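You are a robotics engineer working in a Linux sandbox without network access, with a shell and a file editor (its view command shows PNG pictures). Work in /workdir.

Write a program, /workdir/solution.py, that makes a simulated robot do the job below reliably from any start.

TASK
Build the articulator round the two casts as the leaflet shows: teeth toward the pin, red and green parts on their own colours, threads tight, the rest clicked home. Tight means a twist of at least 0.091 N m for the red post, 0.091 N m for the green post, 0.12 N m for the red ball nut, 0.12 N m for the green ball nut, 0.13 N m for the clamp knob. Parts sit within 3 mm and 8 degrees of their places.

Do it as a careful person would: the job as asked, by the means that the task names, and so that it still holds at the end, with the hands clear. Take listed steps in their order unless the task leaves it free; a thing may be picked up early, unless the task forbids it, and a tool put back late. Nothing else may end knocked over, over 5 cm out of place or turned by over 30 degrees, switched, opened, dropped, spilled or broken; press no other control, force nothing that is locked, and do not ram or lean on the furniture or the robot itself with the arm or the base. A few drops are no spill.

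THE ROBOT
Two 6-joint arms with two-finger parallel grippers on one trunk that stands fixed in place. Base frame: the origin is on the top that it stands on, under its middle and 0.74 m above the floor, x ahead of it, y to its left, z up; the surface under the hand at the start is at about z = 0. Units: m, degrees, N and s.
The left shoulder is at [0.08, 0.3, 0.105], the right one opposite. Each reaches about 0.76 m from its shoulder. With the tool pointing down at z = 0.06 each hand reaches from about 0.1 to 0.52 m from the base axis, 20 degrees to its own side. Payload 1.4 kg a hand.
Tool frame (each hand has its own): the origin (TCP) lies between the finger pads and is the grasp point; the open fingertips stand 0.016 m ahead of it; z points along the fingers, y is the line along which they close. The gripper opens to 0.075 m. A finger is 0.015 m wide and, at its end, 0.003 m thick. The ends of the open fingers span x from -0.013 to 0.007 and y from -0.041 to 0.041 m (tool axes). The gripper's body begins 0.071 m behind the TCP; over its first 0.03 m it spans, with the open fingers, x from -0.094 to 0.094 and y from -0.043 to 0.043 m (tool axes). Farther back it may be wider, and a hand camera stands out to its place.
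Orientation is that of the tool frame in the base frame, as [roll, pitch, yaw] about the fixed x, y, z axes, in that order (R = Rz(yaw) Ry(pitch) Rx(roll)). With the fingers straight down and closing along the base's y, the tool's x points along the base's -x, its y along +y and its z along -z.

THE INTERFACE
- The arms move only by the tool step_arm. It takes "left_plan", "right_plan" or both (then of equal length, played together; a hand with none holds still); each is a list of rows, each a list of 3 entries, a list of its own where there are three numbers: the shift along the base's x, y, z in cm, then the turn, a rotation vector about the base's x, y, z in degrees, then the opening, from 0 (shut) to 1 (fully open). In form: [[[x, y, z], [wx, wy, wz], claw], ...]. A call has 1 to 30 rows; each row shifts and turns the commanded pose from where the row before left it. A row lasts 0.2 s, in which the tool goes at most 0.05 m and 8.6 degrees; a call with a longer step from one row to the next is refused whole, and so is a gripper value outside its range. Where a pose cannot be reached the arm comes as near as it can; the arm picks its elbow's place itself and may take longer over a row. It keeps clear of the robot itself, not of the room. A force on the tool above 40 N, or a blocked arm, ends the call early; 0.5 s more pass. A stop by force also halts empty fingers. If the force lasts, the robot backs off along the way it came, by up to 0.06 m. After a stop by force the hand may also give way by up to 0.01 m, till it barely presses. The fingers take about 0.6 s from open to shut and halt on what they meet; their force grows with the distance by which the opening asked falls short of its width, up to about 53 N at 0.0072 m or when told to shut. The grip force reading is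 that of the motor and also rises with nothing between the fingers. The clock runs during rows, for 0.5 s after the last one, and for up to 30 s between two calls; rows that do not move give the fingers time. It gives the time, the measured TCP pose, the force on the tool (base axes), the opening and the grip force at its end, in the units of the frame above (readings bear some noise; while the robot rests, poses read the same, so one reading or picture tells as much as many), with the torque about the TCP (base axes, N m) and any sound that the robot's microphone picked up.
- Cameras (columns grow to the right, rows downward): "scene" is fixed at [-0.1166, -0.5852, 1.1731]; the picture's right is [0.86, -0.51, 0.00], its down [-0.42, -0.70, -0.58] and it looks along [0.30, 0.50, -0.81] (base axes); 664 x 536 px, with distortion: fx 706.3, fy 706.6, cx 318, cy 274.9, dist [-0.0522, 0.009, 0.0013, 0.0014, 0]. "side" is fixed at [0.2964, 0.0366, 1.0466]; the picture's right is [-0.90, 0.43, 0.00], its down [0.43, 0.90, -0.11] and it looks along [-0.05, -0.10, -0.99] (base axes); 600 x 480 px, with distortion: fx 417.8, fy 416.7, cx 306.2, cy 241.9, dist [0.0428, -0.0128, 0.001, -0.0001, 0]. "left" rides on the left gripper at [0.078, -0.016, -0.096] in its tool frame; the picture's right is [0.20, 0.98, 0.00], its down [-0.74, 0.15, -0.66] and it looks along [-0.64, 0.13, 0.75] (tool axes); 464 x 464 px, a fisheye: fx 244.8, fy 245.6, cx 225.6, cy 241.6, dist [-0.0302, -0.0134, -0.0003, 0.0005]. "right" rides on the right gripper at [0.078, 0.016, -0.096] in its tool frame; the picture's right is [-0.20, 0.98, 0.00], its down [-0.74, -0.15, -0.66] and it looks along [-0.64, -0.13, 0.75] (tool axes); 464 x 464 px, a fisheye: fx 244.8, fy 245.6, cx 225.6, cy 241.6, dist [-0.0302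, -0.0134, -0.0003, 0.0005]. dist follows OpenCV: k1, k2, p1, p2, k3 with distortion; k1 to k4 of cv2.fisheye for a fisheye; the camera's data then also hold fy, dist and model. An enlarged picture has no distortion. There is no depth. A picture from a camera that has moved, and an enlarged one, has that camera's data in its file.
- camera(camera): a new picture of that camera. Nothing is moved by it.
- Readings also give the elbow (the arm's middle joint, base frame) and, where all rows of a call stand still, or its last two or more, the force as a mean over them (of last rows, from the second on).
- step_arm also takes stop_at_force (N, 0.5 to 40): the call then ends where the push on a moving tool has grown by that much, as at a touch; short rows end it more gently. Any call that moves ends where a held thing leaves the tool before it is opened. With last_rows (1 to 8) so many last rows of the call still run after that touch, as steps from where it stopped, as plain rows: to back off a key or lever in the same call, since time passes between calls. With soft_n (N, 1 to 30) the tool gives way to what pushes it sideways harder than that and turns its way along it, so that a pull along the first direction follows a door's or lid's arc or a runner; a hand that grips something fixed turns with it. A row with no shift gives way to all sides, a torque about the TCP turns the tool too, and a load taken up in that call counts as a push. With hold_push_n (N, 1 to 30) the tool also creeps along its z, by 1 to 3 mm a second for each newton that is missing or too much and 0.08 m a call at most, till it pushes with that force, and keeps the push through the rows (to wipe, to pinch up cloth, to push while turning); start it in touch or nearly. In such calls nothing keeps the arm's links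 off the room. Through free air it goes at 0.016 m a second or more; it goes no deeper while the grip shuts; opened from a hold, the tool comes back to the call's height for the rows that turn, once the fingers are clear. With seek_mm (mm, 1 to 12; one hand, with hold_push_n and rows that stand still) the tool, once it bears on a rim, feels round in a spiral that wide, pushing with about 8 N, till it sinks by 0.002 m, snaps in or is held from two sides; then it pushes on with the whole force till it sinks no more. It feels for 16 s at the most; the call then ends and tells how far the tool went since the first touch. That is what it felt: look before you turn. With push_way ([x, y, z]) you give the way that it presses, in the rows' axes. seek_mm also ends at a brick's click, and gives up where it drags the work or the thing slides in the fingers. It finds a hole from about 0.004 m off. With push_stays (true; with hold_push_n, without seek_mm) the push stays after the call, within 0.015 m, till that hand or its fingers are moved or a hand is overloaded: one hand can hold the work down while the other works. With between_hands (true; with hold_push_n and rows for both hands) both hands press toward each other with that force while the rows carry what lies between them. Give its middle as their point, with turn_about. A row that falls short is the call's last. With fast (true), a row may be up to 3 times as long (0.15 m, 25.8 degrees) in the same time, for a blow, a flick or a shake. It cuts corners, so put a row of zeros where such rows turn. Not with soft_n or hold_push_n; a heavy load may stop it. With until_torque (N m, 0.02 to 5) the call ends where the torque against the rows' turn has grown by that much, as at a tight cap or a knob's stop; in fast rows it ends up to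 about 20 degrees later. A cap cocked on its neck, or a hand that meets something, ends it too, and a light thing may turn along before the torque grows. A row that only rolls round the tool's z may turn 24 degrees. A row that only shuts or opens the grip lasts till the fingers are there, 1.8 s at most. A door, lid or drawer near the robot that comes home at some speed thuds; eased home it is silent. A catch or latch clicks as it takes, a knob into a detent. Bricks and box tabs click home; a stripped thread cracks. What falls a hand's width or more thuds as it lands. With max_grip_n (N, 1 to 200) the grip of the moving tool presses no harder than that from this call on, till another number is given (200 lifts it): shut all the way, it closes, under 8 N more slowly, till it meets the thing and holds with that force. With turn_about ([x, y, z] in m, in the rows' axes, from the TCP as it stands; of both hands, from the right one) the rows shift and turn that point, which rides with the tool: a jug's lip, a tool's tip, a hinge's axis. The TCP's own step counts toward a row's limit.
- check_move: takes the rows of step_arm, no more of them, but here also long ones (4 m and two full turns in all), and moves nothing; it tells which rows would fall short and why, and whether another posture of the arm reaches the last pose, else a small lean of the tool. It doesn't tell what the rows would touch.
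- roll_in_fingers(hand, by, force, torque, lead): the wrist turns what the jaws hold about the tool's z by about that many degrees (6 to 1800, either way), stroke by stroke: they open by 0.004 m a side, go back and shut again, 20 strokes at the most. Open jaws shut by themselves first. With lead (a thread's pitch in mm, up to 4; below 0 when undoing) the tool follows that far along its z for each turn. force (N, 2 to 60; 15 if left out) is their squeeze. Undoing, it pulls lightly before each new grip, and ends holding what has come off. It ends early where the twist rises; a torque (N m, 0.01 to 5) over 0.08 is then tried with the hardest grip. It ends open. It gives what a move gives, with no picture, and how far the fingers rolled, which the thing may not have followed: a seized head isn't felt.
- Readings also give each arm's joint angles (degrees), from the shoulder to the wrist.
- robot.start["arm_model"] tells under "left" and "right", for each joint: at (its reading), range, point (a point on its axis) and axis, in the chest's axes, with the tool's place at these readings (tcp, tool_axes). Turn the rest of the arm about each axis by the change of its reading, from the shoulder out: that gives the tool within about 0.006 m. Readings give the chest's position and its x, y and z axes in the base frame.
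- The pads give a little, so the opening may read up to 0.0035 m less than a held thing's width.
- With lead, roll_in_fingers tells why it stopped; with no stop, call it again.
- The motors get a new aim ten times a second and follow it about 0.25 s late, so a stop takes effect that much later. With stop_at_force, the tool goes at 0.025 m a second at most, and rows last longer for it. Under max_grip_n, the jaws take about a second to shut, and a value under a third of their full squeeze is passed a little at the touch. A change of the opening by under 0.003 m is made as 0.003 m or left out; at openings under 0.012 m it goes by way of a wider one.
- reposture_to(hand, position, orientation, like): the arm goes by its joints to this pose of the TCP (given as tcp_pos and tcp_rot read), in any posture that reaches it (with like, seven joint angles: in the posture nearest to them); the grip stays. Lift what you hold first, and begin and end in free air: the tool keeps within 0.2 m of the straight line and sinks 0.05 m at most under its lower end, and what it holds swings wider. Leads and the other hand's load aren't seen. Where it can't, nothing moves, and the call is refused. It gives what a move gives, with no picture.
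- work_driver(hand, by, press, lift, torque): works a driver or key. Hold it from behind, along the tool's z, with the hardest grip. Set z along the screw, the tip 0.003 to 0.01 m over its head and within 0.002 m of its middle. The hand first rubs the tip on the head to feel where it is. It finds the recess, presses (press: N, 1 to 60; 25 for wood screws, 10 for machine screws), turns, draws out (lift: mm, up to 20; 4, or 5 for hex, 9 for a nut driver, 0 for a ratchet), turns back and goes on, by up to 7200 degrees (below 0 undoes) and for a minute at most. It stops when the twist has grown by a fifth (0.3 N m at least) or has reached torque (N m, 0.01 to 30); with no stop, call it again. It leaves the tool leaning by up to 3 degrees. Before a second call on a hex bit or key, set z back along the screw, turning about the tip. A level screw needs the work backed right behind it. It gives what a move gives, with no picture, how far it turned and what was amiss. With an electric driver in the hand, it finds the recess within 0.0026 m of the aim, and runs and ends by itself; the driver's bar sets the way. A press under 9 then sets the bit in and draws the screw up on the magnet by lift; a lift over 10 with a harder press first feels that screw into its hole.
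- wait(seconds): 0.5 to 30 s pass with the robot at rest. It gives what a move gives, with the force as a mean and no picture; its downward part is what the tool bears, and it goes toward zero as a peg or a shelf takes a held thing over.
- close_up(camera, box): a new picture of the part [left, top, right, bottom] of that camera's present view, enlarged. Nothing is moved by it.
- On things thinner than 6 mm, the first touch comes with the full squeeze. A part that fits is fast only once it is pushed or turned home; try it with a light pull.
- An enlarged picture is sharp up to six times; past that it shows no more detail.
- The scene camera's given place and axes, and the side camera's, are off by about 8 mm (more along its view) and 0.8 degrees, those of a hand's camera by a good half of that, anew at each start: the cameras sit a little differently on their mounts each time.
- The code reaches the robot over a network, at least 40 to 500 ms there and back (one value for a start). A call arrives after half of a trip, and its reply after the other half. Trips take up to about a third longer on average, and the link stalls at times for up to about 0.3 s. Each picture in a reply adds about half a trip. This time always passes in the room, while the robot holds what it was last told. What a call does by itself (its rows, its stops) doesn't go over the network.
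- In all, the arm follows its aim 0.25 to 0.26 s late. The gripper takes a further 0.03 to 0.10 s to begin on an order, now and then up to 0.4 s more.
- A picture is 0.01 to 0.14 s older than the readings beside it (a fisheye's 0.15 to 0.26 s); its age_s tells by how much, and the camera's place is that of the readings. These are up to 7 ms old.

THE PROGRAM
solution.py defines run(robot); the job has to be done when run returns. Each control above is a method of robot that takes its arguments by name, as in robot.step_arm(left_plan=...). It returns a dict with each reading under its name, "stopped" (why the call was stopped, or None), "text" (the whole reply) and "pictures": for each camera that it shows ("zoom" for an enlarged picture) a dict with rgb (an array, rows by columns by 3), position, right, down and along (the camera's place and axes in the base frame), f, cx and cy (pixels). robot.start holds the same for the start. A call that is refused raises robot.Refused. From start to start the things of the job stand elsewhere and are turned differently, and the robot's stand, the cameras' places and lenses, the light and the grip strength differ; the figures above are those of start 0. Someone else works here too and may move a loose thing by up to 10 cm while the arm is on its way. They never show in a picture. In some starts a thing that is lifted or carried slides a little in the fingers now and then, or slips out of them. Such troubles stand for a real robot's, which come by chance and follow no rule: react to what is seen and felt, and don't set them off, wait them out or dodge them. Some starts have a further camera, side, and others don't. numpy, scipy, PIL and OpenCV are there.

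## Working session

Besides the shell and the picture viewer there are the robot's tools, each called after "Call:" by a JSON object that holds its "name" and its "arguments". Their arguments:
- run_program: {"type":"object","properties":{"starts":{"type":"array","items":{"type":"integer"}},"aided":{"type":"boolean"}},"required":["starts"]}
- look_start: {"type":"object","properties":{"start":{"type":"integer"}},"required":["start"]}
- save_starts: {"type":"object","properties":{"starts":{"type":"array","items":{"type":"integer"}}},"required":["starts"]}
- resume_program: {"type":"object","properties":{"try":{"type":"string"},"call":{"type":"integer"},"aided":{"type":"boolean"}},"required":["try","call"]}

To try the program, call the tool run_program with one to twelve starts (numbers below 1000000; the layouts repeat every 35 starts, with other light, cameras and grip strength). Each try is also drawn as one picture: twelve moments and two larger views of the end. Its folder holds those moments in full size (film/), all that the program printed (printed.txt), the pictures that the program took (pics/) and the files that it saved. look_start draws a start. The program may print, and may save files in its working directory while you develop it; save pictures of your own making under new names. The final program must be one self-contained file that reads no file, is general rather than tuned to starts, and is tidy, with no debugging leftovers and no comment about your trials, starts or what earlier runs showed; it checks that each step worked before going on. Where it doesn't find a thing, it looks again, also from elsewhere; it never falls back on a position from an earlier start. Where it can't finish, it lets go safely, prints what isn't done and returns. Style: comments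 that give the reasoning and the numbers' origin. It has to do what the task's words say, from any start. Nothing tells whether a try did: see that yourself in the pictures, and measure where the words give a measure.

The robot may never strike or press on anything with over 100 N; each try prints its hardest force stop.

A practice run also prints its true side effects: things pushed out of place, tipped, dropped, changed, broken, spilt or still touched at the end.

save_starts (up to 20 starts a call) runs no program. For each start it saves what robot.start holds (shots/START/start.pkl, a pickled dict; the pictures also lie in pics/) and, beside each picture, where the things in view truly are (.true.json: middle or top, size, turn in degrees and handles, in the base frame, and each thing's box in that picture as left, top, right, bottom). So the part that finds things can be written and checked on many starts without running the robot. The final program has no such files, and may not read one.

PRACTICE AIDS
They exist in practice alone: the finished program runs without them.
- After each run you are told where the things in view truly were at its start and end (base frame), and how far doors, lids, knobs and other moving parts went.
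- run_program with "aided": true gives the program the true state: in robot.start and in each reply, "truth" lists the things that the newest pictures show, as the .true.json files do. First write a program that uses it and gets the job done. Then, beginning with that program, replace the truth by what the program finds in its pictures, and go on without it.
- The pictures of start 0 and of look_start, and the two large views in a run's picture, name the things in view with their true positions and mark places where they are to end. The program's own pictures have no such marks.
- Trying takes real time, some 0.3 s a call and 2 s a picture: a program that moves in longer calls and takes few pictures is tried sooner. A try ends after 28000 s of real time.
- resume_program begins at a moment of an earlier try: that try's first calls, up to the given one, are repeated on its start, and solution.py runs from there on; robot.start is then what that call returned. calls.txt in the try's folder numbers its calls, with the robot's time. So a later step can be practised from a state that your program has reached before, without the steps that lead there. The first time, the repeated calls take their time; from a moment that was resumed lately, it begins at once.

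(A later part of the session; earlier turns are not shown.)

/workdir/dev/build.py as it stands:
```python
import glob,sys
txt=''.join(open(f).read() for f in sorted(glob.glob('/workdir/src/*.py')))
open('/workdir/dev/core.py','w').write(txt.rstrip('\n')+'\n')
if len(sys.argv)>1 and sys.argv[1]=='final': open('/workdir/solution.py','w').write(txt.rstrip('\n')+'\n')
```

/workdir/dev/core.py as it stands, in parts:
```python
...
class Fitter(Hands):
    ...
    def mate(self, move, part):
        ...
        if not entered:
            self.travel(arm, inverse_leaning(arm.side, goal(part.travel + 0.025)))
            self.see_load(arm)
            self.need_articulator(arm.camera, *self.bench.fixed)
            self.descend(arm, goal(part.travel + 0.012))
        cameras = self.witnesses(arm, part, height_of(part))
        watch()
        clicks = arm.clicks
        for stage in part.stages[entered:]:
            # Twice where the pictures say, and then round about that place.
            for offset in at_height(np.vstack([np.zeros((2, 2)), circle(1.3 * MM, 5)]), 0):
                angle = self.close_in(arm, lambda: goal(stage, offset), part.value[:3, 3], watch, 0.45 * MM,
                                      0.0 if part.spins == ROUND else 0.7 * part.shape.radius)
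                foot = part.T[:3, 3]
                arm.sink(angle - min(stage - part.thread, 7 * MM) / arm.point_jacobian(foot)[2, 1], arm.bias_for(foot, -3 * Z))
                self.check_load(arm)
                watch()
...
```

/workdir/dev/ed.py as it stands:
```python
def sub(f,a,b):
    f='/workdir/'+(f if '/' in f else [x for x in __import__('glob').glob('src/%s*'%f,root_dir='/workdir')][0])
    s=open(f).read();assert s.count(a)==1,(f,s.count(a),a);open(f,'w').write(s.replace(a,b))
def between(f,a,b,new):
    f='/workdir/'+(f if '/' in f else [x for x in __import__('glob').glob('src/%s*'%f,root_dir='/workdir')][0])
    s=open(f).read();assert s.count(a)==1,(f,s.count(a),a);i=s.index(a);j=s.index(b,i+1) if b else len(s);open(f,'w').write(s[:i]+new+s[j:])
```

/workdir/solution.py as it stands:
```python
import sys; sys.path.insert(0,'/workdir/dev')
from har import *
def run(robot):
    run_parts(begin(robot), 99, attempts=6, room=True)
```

Call:
{"name": "run_program", "arguments": {"starts": [51,54,58,59,60,61,62,65,67,42], "aided": true}}

```text
start 51: the program ran to its end; ended at 225 s after 209 calls; force stops 0; side effects: none; picture: runs/036_start51/film.png
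truly, at the start (base frame, m): lower articulator frame middle [0.259, 0.14, 0.014], turned -91.0 degrees; black mounting plate middle [0.3, 0.022, 0.007], turned -104.0 degrees; yellow lower cast middle [0.154, 0.301, 0.017], turned -98.0 degrees; blue upper cast middle [0.302, -0.107, 0.021], turned -88.0 degrees; orange mounting plate middle [0.1, -0.035, 0.015], turned -116.0 degrees; cross bar middle [0.426, 0.164, 0.004], turned 35.0 degrees; upper articulator frame middle [0.403, 0.3, 0.01], turned -90.0 degrees; guide pin middle [0.414, -0.154, 0.061], turned -90.0 degrees; pin table middle [0.218, -0.054, 0.005], turned 104.0 degrees; red post middle [0.414, 0.014, 0.05], turned -90.0 degrees; green post middle [0.414, -0.028, 0.05], turned -90.0 degrees; red ball nut middle [0.466, -0.108, 0.009], turned -12.0 degrees; green ball nut middle [0.214, -0.181, 0.009], turned -87.0 degrees; clamp knob middle [0.317, -0.034, 0.007], turned 82.0 degrees; joint cap middle [0.539, -0.198, 0.006], turned 43.0 degrees; joint cap middle [0.481, -0.016, 0.006], turned -100.0 degrees
truly, at the end (base frame, m): lower articulator frame middle [0.259, 0.14, 0.014], turned -91.0 degrees; black mounting plate middle [0.3, 0.022, 0.007], turned -104.0 degrees; yellow lower cast middle [0.154, 0.301, 0.017], turned -98.0 degrees; blue upper cast middle [0.302, -0.107, 0.021], turned -88.0 degrees; orange mounting plate middle [0.1, -0.035, 0.015], turned -116.0 degrees; cross bar middle [0.426, 0.164, 0.004], turned 35.0 degrees; upper articulator frame middle [0.403, 0.3, 0.01], turned -90.0 degrees; guide pin middle [0.414, -0.154, 0.061], turned -90.0 degrees; pin table middle [0.218, -0.054, 0.005], turned 104.0 degrees; red post middle [0.195, 0.041, 0.04], turned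 -121.0 degrees; green post middle [0.414, -0.028, 0.05], turned -90.0 degrees; red ball nut middle [0.466, -0.108, 0.009], turned -12.0 degrees; green ball nut middle [0.214, -0.181, 0.009], turned -87.0 degrees; clamp knob middle [0.317, -0.034, 0.007], turned 82.0 degrees; joint cap middle [0.539, -0.198, 0.006], turned 43.0 degrees; joint cap middle [0.481, -0.016, 0.006], turned -100.0 degrees
FAIL red post TypeError: slice indices must be integers or None or have an __index__ method

start 54: the program ran to its end; ended at 228 s after 190 calls; force stops 0; side effects: none; picture: runs/036_start54/film.png
truly, at the start (base frame, m): lower articulator frame middle [0.253, -0.261, 0.014], turned -79.0 degrees; black mounting plate middle [0.217, -0.126, 0.007], turned 79.0 degrees; yellow lower cast middle [0.094, -0.123, 0.017], turned -52.0 degrees; blue upper cast middle [0.284, -0.461, 0.021], turned -140.0 degrees; orange mounting plate middle [0.107, -0.457, 0.015], turned -90.0 degrees; cross bar middle [0.442, -0.306, 0.004], turned -9.0 degrees; upper articulator frame middle [0.393, -0.082, 0.01], turned -89.0 degrees; guide pin middle [0.414, -0.554, 0.061], turned -90.0 degrees; pin table middle [0.27, -0.085, 0.005], turned 70.0 degrees; red post middle [0.414, -0.386, 0.05], turned -90.0 degrees; green post middle [0.414, -0.428, 0.05], turned -90.0 degrees; red ball nut middle [0.499, -0.319, 0.017], turned 77.0 degrees; green ball nut middle [0.228, -0.587, 0.009], turned -7.0 degrees; clamp knob middle [0.416, -0.204, 0.007], turned -164.0 degrees; joint cap middle [0.498, -0.394, 0.006], turned -14.0 degrees; joint cap middle [0.476, -0.439, 0.006], turned 85.0 degrees
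truly, at the end (base frame, m): lower articulator frame middle [0.253, -0.261, 0.014], turned -79.0 degrees; black mounting plate middle [0.217, -0.126, 0.007], turned 79.0 degrees; yellow lower cast middle [0.094, -0.123, 0.017], turned -52.0 degrees; blue upper cast middle [0.284, -0.461, 0.021], turned -140.0 degrees; orange mounting plate middle [0.107, -0.457, 0.015], turned -90.0 degrees; cross bar middle [0.442, -0.306, 0.004], turned -9.0 degrees; upper articulator frame middle [0.393, -0.082, 0.01], turned -89.0 degrees; guide pin middle [0.414, -0.554, 0.061], turned -90.0 degrees; pin table middle [0.27, -0.085, 0.005], turned 70.0 degrees; red post middle [0.158, -0.022, 0.04], turned -141.0 degrees; green post middle [0.415, -0.428, 0.05], turned -90.0 degrees; red ball nut middle [0.499, -0.319, 0.017], turned 77.0 degrees; green ball nut middle [0.228, -0.587, 0.009], turned -7.0 degrees; clamp knob middle [0.416, -0.204, 0.007], turned -164.0 degrees; joint cap middle [0.498, -0.394, 0.006], turned -14.0 degrees; joint cap middle [0.476, -0.439, 0.006], turned 85.0 degrees
FAIL red post TypeError: slice indices must be integers or None or have an __index__ method

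start 58: the program ran to its end; ended at 216 s after 208 calls; force stops 0; side effects: none; picture: runs/036_start58/film.png
truly, at the start (base frame, m): lower articulator frame middle [0.25, 0.126, 0.014], turned -4.0 degrees; black mounting plate middle [0.196, 0.252, 0.007], turned 89.0 degrees; yellow lower cast middle [0.295, 0.277, 0.017], turned -159.0 degrees; blue upper cast middle [0.142, -0.051, 0.021], turned 2.0 degrees; orange mounting plate middle [0.241, -0.036, 0.015], turned 8.0 degrees; cross bar middle [0.453, 0.062, 0.004], turned -174.0 degrees; upper articulator frame middle [0.433, 0.27, 0.01], turned -92.0 degrees; guide pin middle [0.407, -0.159, 0.061], turned -88.0 degrees; pin table middle [0.232, -0.117, 0.005], turned 52.0 degrees; red post middle [0.401, 0.008, 0.05], turned -88.0 degrees; green post middle [0.402, -0.034, 0.05], turned -88.0 degrees; red ball nut middle [0.494, 0.06, 0.017], turned 66.0 degrees; green ball nut middle [0.41, 0.174, 0.009], turned 25.0 degrees; clamp knob middle [0.496, 0.012, 0.007], turned -68.0 degrees; joint cap middle [0.417, 0.109, 0.006], turned 12.0 degrees; joint cap middle [0.362, 0.11, 0.006], turned 83.0 degrees
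truly, at the end (base frame, m): lower articulator frame middle [0.25, 0.126, 0.014], turned -4.0 degrees; black mounting plate middle [0.196, 0.252, 0.007], turned 89.0 degrees; yellow lower cast middle [0.295, 0.277, 0.017], turned -159.0 degrees; blue upper cast middle [0.142, -0.051, 0.021], turned 2.0 degrees; orange mounting plate middle [0.241, -0.036, 0.015], turned 8.0 degrees; cross bar middle [0.453, 0.062, 0.004], turned -174.0 degrees; upper articulator frame middle [0.433, 0.27, 0.01], turned -92.0 degrees; guide pin middle [0.407, -0.159, 0.061], turned -88.0 degrees; pin table middle [0.232, -0.117, 0.005], turned 52.0 degrees; red post middle [0.375, 0.363, 0.04], turned -106.0 degrees; green post middle [0.402, -0.034, 0.05], turned -88.0 degrees; red ball nut middle [0.494, 0.06, 0.017], turned 66.0 degrees; green ball nut middle [0.41, 0.174, 0.009], turned 25.0 degrees; clamp knob middle [0.496, 0.012, 0.007], turned -68.0 degrees; joint cap middle [0.417, 0.109, 0.006], turned 12.0 degrees; joint cap middle [0.362, 0.11, 0.006], turned 83.0 degrees
FAIL red post TypeError: slice indices must be integers or None or have an __index__ method

start 59: the program ran to its end; ended at 210 s after 191 calls; force stops 0; side effects: none; picture: runs/036_start59/film.png
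truly, at the start (base frame, m): lower articulator frame middle [0.21, 0.077, 0.014], turned -102.0 degrees; black mounting plate middle [0.054, 0.137, 0.007], turned 94.0 degrees; yellow lower cast middle [0.185, 0.206, 0.017], turned 166.0 degrees; blue upper cast middle [0.112, -0.111, 0.021], turned 178.0 degrees; orange mounting plate middle [0.234, -0.071, 0.015], turned 69.0 degrees; cross bar middle [0.444, -0.13, 0.004], turned 88.0 degrees; upper articulator frame middle [0.328, 0.239, 0.01], turned -87.0 degrees; guide pin middle [0.364, -0.204, 0.061], turned -90.0 degrees; pin table middle [0.361, 0.12, 0.005], turned 156.0 degrees; red post middle [0.364, -0.036, 0.05], turned -90.0 degrees; green post middle [0.364, -0.078, 0.05], turned -90.0 degrees; red ball nut middle [0.435, -0.18, 0.017], turned 34.0 degrees; green ball nut middle [0.401, -0.129, 0.009], turned 164.0 degrees; clamp knob middle [0.164, -0.214, 0.007], turned -1.0 degrees; joint cap middle [0.444, 0.016, 0.006], turned 173.0 degrees; joint cap middle [0.217, -0.221, 0.006], turned -85.0 degrees
truly, at the end (base frame, m): lower articulator frame middle [0.21, 0.077, 0.014], turned -102.0 degrees; black mounting plate middle [0.054, 0.137, 0.007], turned 94.0 degrees; yellow lower cast middle [0.185, 0.206, 0.017], turned 166.0 degrees; blue upper cast middle [0.112, -0.111, 0.021], turned 178.0 degrees; orange mounting plate middle [0.234, -0.071, 0.015], turned 69.0 degrees; cross bar middle [0.444, -0.13, 0.004], turned 88.0 degrees; upper articulator frame middle [0.328, 0.239, 0.01], turned -87.0 degrees; guide pin middle [0.364, -0.204, 0.061], turned -90.0 degrees; pin table middle [0.361, 0.12, 0.005], turned 156.0 degrees; red post middle [0.341, 0.379, 0.04], turned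 -33.0 degrees; green post middle [0.364, -0.078, 0.05], turned -90.0 degrees; red ball nut middle [0.435, -0.18, 0.017], turned 34.0 degrees; green ball nut middle [0.401, -0.129, 0.009], turned 164.0 degrees; clamp knob middle [0.164, -0.214, 0.007], turned -1.0 degrees; joint cap middle [0.444, 0.016, 0.006], turned 173.0 degrees; joint cap middle [0.217, -0.221, 0.006], turned -85.0 degrees
FAIL red post TypeError: slice indices must be integers or None or have an __index__ method

start 60: the program ran to its end; ended at 214 s after 194 calls; force stops 0; side effects: none; picture: runs/036_start60/film.png
truly, at the start (base frame, m): lower articulator frame middle [0.3, 0.23, 0.014], turned -90.0 degrees; black mounting plate middle [0.168, 0.29, 0.007], turned 103.0 degrees; yellow lower cast middle [0.155, 0.473, 0.017], turned 69.0 degrees; blue upper cast middle [0.277, -0.009, 0.021], turned -178.0 degrees; orange mounting plate middle [0.089, 0.106, 0.015], turned 49.0 degrees; cross bar middle [0.491, 0.243, 0.004], turned 86.0 degrees; upper articulator frame middle [0.375, 0.395, 0.01], turned -84.0 degrees; guide pin middle [0.392, -0.053, 0.061], turned -94.0 degrees; pin table middle [0.437, 0.272, 0.005], turned -177.0 degrees; red post middle [0.404, 0.115, 0.05], turned -94.0 degrees; green post middle [0.401, 0.073, 0.05], turned -94.0 degrees; red ball nut middle [0.215, 0.122, 0.009], turned -49.0 degrees; green ball nut middle [0.195, 0.169, 0.009], turned 40.0 degrees; clamp knob middle [0.454, 0.136, 0.007], turned 61.0 degrees; joint cap middle [0.091, 0.005, 0.006], turned -146.0 degrees; joint cap middle [0.344, 0.009, 0.016], turned 68.0 degrees
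truly, at the end (base frame, m): lower articulator frame middle [0.3, 0.23, 0.014], turned -90.0 degrees; black mounting plate middle [0.168, 0.29, 0.007], turned 103.0 degrees; yellow lower cast middle [0.155, 0.473, 0.017], turned 69.0 degrees; blue upper cast middle [0.277, -0.009, 0.021], turned -178.0 degrees; orange mounting plate middle [0.089, 0.106, 0.015], turned 49.0 degrees; cross bar middle [0.491, 0.243, 0.004], turned 86.0 degrees; upper articulator frame middle [0.375, 0.395, 0.01], turned -84.0 degrees; guide pin middle [0.392, -0.053, 0.061], turned -94.0 degrees; pin table middle [0.437, 0.272, 0.005], turned -177.0 degrees; red post middle [0.179, 0.033, 0.04], turned -124.0 degrees; green post middle [0.402, 0.073, 0.05], turned -94.0 degrees; red ball nut middle [0.215, 0.122, 0.009], turned -49.0 degrees; green ball nut middle [0.195, 0.169, 0.009], turned 40.0 degrees; clamp knob middle [0.454, 0.136, 0.007], turned 61.0 degrees; joint cap middle [0.091, 0.005, 0.006], turned -146.0 degrees; joint cap middle [0.345, 0.009, 0.016], turned 67.0 degrees
FAIL red post TypeError: slice indices must be integers or None or have an __index__ method

start 61: the program ran to its end; ended at 250 s after 207 calls; force stops 0; side effects: none; picture: runs/036_start61/film.png
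truly, at the start (base frame, m): lower articulator frame middle [0.302, 0.132, 0.014], turned -101.0 degrees; black mounting plate middle [0.387, 0.452, 0.007], turned -61.0 degrees; yellow lower cast middle [0.154, 0.338, 0.017], turned -96.0 degrees; blue upper cast middle [0.575, -0.19, 0.021], turned 155.0 degrees; orange mounting plate middle [0.219, 0.004, 0.015], turned -155.0 degrees; cross bar middle [0.427, 0.116, 0.004], turned -87.0 degrees; upper articulator frame middle [0.403, 0.3, 0.01], turned -90.0 degrees; guide pin middle [0.414, -0.154, 0.061], turned -90.0 degrees; pin table middle [0.292, -0.057, 0.005], turned 18.0 degrees; red post middle [0.414, 0.014, 0.05], turned -90.0 degrees; green post middle [0.414, -0.028, 0.05], turned -90.0 degrees; red ball nut middle [0.493, 0.179, 0.009], turned 115.0 degrees; green ball nut middle [0.471, -0.036, 0.009], turned 132.0 degrees; clamp knob middle [0.429, -0.108, 0.017], turned -6.0 degrees; joint cap middle [0.221, -0.067, 0.006], turned 136.0 degrees; joint cap middle [0.127, -0.073, 0.006], turned 146.0 degrees
truly, at the end (base frame, m): lower articulator frame middle [0.302, 0.132, 0.014], turned -101.0 degrees; black mounting plate middle [0.387, 0.452, 0.007], turned -61.0 degrees; yellow lower cast middle [0.154, 0.338, 0.017], turned -96.0 degrees; blue upper cast middle [0.575, -0.19, 0.021], turned 155.0 degrees; orange mounting plate middle [0.219, 0.004, 0.015], turned -155.0 degrees; cross bar middle [0.427, 0.116, 0.004], turned -87.0 degrees; upper articulator frame middle [0.403, 0.3, 0.01], turned -90.0 degrees; guide pin middle [0.414, -0.154, 0.061], turned -90.0 degrees; pin table middle [0.292, -0.057, 0.005], turned 18.0 degrees; red post middle [0.151, 0.087, 0.04], turned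 118.0 degrees; green post middle [0.414, -0.028, 0.05], turned -90.0 degrees; red ball nut middle [0.493, 0.179, 0.009], turned 115.0 degrees; green ball nut middle [0.471, -0.036, 0.009], turned 132.0 degrees; clamp knob middle [0.429, -0.108, 0.017], turned -6.0 degrees; joint cap middle [0.221, -0.067, 0.006], turned 136.0 degrees; joint cap middle [0.127, -0.073, 0.006], turned 146.0 degrees
FAIL red post TypeError: slice indices must be integers or None or have an __index__ method

start 62: the program ran to its end; ended at 229 s after 194 calls; force stops 0; side effects: none; picture: runs/036_start62/film.png
truly, at the start (base frame, m): lower articulator frame middle [0.339, 0.03, 0.014], turned -94.0 degrees; black mounting plate middle [0.094, 0.16, 0.007], turned 177.0 degrees; yellow lower cast middle [0.167, 0.07, 0.017], turned -166.0 degrees; blue upper cast middle [0.563, -0.303, 0.021], turned 103.0 degrees; orange mounting plate middle [0.285, -0.263, 0.015], turned -94.0 degrees; cross bar middle [0.47, 0.055, 0.004], turned 113.0 degrees; upper articulator frame middle [0.392, 0.202, 0.01], turned -88.0 degrees; guide pin middle [0.398, -0.258, 0.061], turned -93.0 degrees; pin table middle [0.24, 0.168, 0.005], turned 94.0 degrees; red post middle [0.406, -0.091, 0.05], turned -93.0 degrees; green post middle [0.404, -0.132, 0.05], turned -93.0 degrees; red ball nut middle [0.287, 0.183, 0.009], turned 172.0 degrees; green ball nut middle [0.242, -0.093, 0.009], turned -65.0 degrees; clamp knob middle [0.196, -0.1, 0.007], turned -56.0 degrees; joint cap middle [0.337, -0.067, 0.011], turned 124.0 degrees; joint cap middle [0.465, -0.061, 0.006], turned -36.0 degrees
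truly, at the end (base frame, m): lower articulator frame middle [0.339, 0.03, 0.014], turned -94.0 degrees; black mounting plate middle [0.094, 0.16, 0.007], turned 177.0 degrees; yellow lower cast middle [0.167, 0.07, 0.017], turned -166.0 degrees; blue upper cast middle [0.563, -0.303, 0.021], turned 103.0 degrees; orange mounting plate middle [0.285, -0.263, 0.015], turned -94.0 degrees; cross bar middle [0.47, 0.055, 0.004], turned 113.0 degrees; upper articulator frame middle [0.392, 0.202, 0.01], turned -88.0 degrees; guide pin middle [0.398, -0.258, 0.061], turned -93.0 degrees; pin table middle [0.24, 0.168, 0.005], turned 94.0 degrees; red post middle [0.2, -0.023, 0.04], turned 121.0 degrees; green post middle [0.404, -0.132, 0.05], turned -93.0 degrees; red ball nut middle [0.287, 0.183, 0.009], turned 172.0 degrees; green ball nut middle [0.242, -0.093, 0.009], turned -65.0 degrees; clamp knob middle [0.196, -0.1, 0.007], turned -56.0 degrees; joint cap middle [0.337, -0.068, 0.011], turned 124.0 degrees; joint cap middle [0.465, -0.061, 0.006], turned -36.0 degrees
FAIL red post TypeError: slice indices must be integers or None or have an __index__ method

start 65: the program ran to its end; ended at 255 s after 199 calls; force stops 0; side effects: none; picture: runs/036_start65/film.png
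truly, at the start (base frame, m): lower articulator frame middle [0.303, 0.222, 0.014], turned -87.0 degrees; black mounting plate middle [0.23, 0.431, 0.007], turned -69.0 degrees; yellow lower cast middle [0.143, 0.442, 0.017], turned -80.0 degrees; blue upper cast middle [0.095, 0.091, 0.021], turned 154.0 degrees; orange mounting plate middle [0.18, 0.138, 0.015], turned 2.0 degrees; cross bar middle [0.449, 0.28, 0.004], turned 106.0 degrees; upper articulator frame middle [0.397, 0.445, 0.01], turned -90.0 degrees; guide pin middle [0.396, -0.062, 0.061], turned -91.0 degrees; pin table middle [0.569, -0.029, 0.005], turned 59.0 degrees; red post middle [0.399, 0.106, 0.05], turned -91.0 degrees; green post middle [0.398, 0.064, 0.05], turned -91.0 degrees; red ball nut middle [0.285, 0.074, 0.009], turned 129.0 degrees; green ball nut middle [0.461, 0.024, 0.009], turned 107.0 degrees; clamp knob middle [0.173, -0.003, 0.007], turned -145.0 degrees; joint cap middle [0.488, 0.091, 0.006], turned -135.0 degrees; joint cap middle [0.141, 0.199, 0.006], turned 43.0 degrees
truly, at the end (base frame, m): lower articulator frame middle [0.303, 0.222, 0.014], turned -87.0 degrees; black mounting plate middle [0.23, 0.431, 0.007], turned -69.0 degrees; yellow lower cast middle [0.143, 0.442, 0.017], turned -80.0 degrees; blue upper cast middle [0.095, 0.091, 0.021], turned 154.0 degrees; orange mounting plate middle [0.18, 0.138, 0.015], turned 2.0 degrees; cross bar middle [0.449, 0.28, 0.004], turned 106.0 degrees; upper articulator frame middle [0.397, 0.445, 0.01], turned -90.0 degrees; guide pin middle [0.396, -0.062, 0.061], turned -91.0 degrees; pin table middle [0.569, -0.029, 0.005], turned 59.0 degrees; red post middle [0.226, 0.055, 0.04], turned -122.0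 degrees; green post middle [0.399, 0.064, 0.05], turned -91.0 degrees; red ball nut middle [0.285, 0.074, 0.009], turned 129.0 degrees; green ball nut middle [0.461, 0.024, 0.009], turned 107.0 degrees; clamp knob middle [0.173, -0.003, 0.007], turned -145.0 degrees; joint cap middle [0.488, 0.091, 0.006], turned -135.0 degrees; joint cap middle [0.141, 0.199, 0.006], turned 43.0 degrees
FAIL red post TypeError: slice indices must be integers or None or have an __index__ method

start 67: the program ran to its end; ended at 312 s after 222 calls; force stops 0; side effects: none; picture: runs/036_start67/film.png
truly, at the start (base frame, m): lower articulator frame middle [0.3, -0.27, 0.014], turned -90.0 degrees; black mounting plate middle [0.072, -0.113, 0.007], turned 69.0 degrees; yellow lower cast middle [0.124, 0.012, 0.017], turned -109.0 degrees; blue upper cast middle [0.271, -0.514, 0.021], turned 91.0 degrees; orange mounting plate middle [0.199, -0.418, 0.015], turned -88.0 degrees; cross bar middle [0.453, -0.331, 0.004], turned -3.0 degrees; upper articulator frame middle [0.373, -0.093, 0.01], turned -82.0 degrees; guide pin middle [0.414, -0.554, 0.061], turned -90.0 degrees; pin table middle [0.134, -0.256, 0.005], turned -23.0 degrees; red post middle [0.414, -0.386, 0.05], turned -90.0 degrees; green post middle [0.414, -0.428, 0.05], turned -90.0 degrees; red ball nut middle [0.312, -0.378, 0.009], turned 151.0 degrees; green ball nut middle [0.407, -0.349, 0.009], turned -110.0 degrees; clamp knob middle [0.481, -0.492, 0.007], turned 112.0 degrees; joint cap middle [0.268, -0.428, 0.006], turned 63.0 degrees; joint cap middle [0.443, -0.274, 0.006], turned -102.0 degrees
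truly, at the end (base frame, m): lower articulator frame middle [0.3, -0.27, 0.014], turned -90.0 degrees; black mounting plate middle [0.072, -0.113, 0.007], turned 69.0 degrees; yellow lower cast middle [0.124, 0.012, 0.017], turned -109.0 degrees; blue upper cast middle [0.271, -0.514, 0.021], turned 91.0 degrees; orange mounting plate middle [0.199, -0.418, 0.015], turned -88.0 degrees; cross bar middle [0.115, -0.527, 0.004], turned -88.0 degrees; upper articulator frame middle [0.373, -0.093, 0.01], turned -82.0 degrees; guide pin middle [0.414, -0.554, 0.061], turned -90.0 degrees; pin table middle [0.134, -0.256, 0.005], turned -23.0 degrees; red post middle [0.222, -0.068, 0.04], turned 135.0 degrees; green post middle [0.414, -0.428, 0.05], turned -90.0 degrees; red ball nut middle [0.312, -0.378, 0.009], turned 151.0 degrees; green ball nut middle [0.407, -0.349, 0.009], turned -110.0 degrees; clamp knob middle [0.481, -0.492, 0.007], turned 112.0 degrees; joint cap middle [0.268, -0.428, 0.006], turned 63.0 degrees; joint cap middle [0.443, -0.274, 0.006], turned -102.0 degrees
FAIL red post TypeError: slice indices must be integers or None or have an __index__ method

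start 42: the program ran to its end; ended at 219 s after 196 calls; force stops 0; side effects: none; picture: runs/036_start42/film.png
truly, at the start (base frame, m): lower articulator frame middle [0.287, 0.219, 0.014], turned -92.0 degrees; black mounting plate middle [0.158, 0.287, 0.007], turned 108.0 degrees; yellow lower cast middle [0.112, 0.438, 0.017], turned 41.0 degrees; blue upper cast middle [0.142, 0.079, 0.021], turned 5.0 degrees; orange mounting plate middle [0.276, 0.05, 0.015], turned -45.0 degrees; cross bar middle [0.415, 0.217, 0.004], turned -93.0 degrees; upper articulator frame middle [0.393, 0.402, 0.01], turned -93.0 degrees; guide pin middle [0.414, -0.054, 0.061], turned -90.0 degrees; pin table middle [0.474, 0.009, 0.005], turned -3.0 degrees; red post middle [0.414, 0.114, 0.05], turned -90.0 degrees; green post middle [0.414, 0.072, 0.05], turned -90.0 degrees; red ball nut middle [0.389, 0.211, 0.012], turned 152.0 degrees; green ball nut middle [0.211, -0.077, 0.009], turned -126.0 degrees; clamp knob middle [0.495, 0.275, 0.007], turned -168.0 degrees; joint cap middle [0.391, 0.013, 0.016], turned -179.0 degrees; joint cap middle [0.496, 0.146, 0.006], turned -38.0 degrees
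truly, at the end (base frame, m): lower articulator frame middle [0.287, 0.219, 0.014], turned -92.0 degrees; black mounting plate middle [0.158, 0.287, 0.007], turned 108.0 degrees; yellow lower cast middle [0.112, 0.438, 0.017], turned 41.0 degrees; blue upper cast middle [0.142, 0.079, 0.021], turned 5.0 degrees; orange mounting plate middle [0.276, 0.05, 0.015], turned -45.0 degrees; cross bar middle [0.415, 0.217, 0.004], turned -93.0 degrees; upper articulator frame middle [0.393, 0.402, 0.01], turned -93.0 degrees; guide pin middle [0.414, -0.054, 0.061], turned -90.0 degrees; pin table middle [0.474, 0.009, 0.005], turned -3.0 degrees; red post middle [0.127, -0.032, 0.04], turned -148.0 degrees; green post middle [0.414, 0.072, 0.05], turned -90.0 degrees; red ball nut middle [0.389, 0.211, 0.012], turned 152.0 degrees; green ball nut middle [0.211, -0.077, 0.009], turned -126.0 degrees; clamp knob middle [0.495, 0.275, 0.007], turned -168.0 degrees; joint cap middle [0.391, 0.013, 0.016], turned -179.0 degrees; joint cap middle [0.496, 0.146, 0.006], turned -38.0 degrees
FAIL red post TypeError: slice indices must be integers or None or have an __index__ method
```

```bash
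cd /workdir; python3 - <<'E'
import sys;sys.path.insert(0,'/workdir/dev')
from ed import *
sub('74','part.stages[entered:]','part.stages[int(entered):]')
E
python3 dev/build.py; rm -rf runs/036_*/ov
```

```text
(no output)
```

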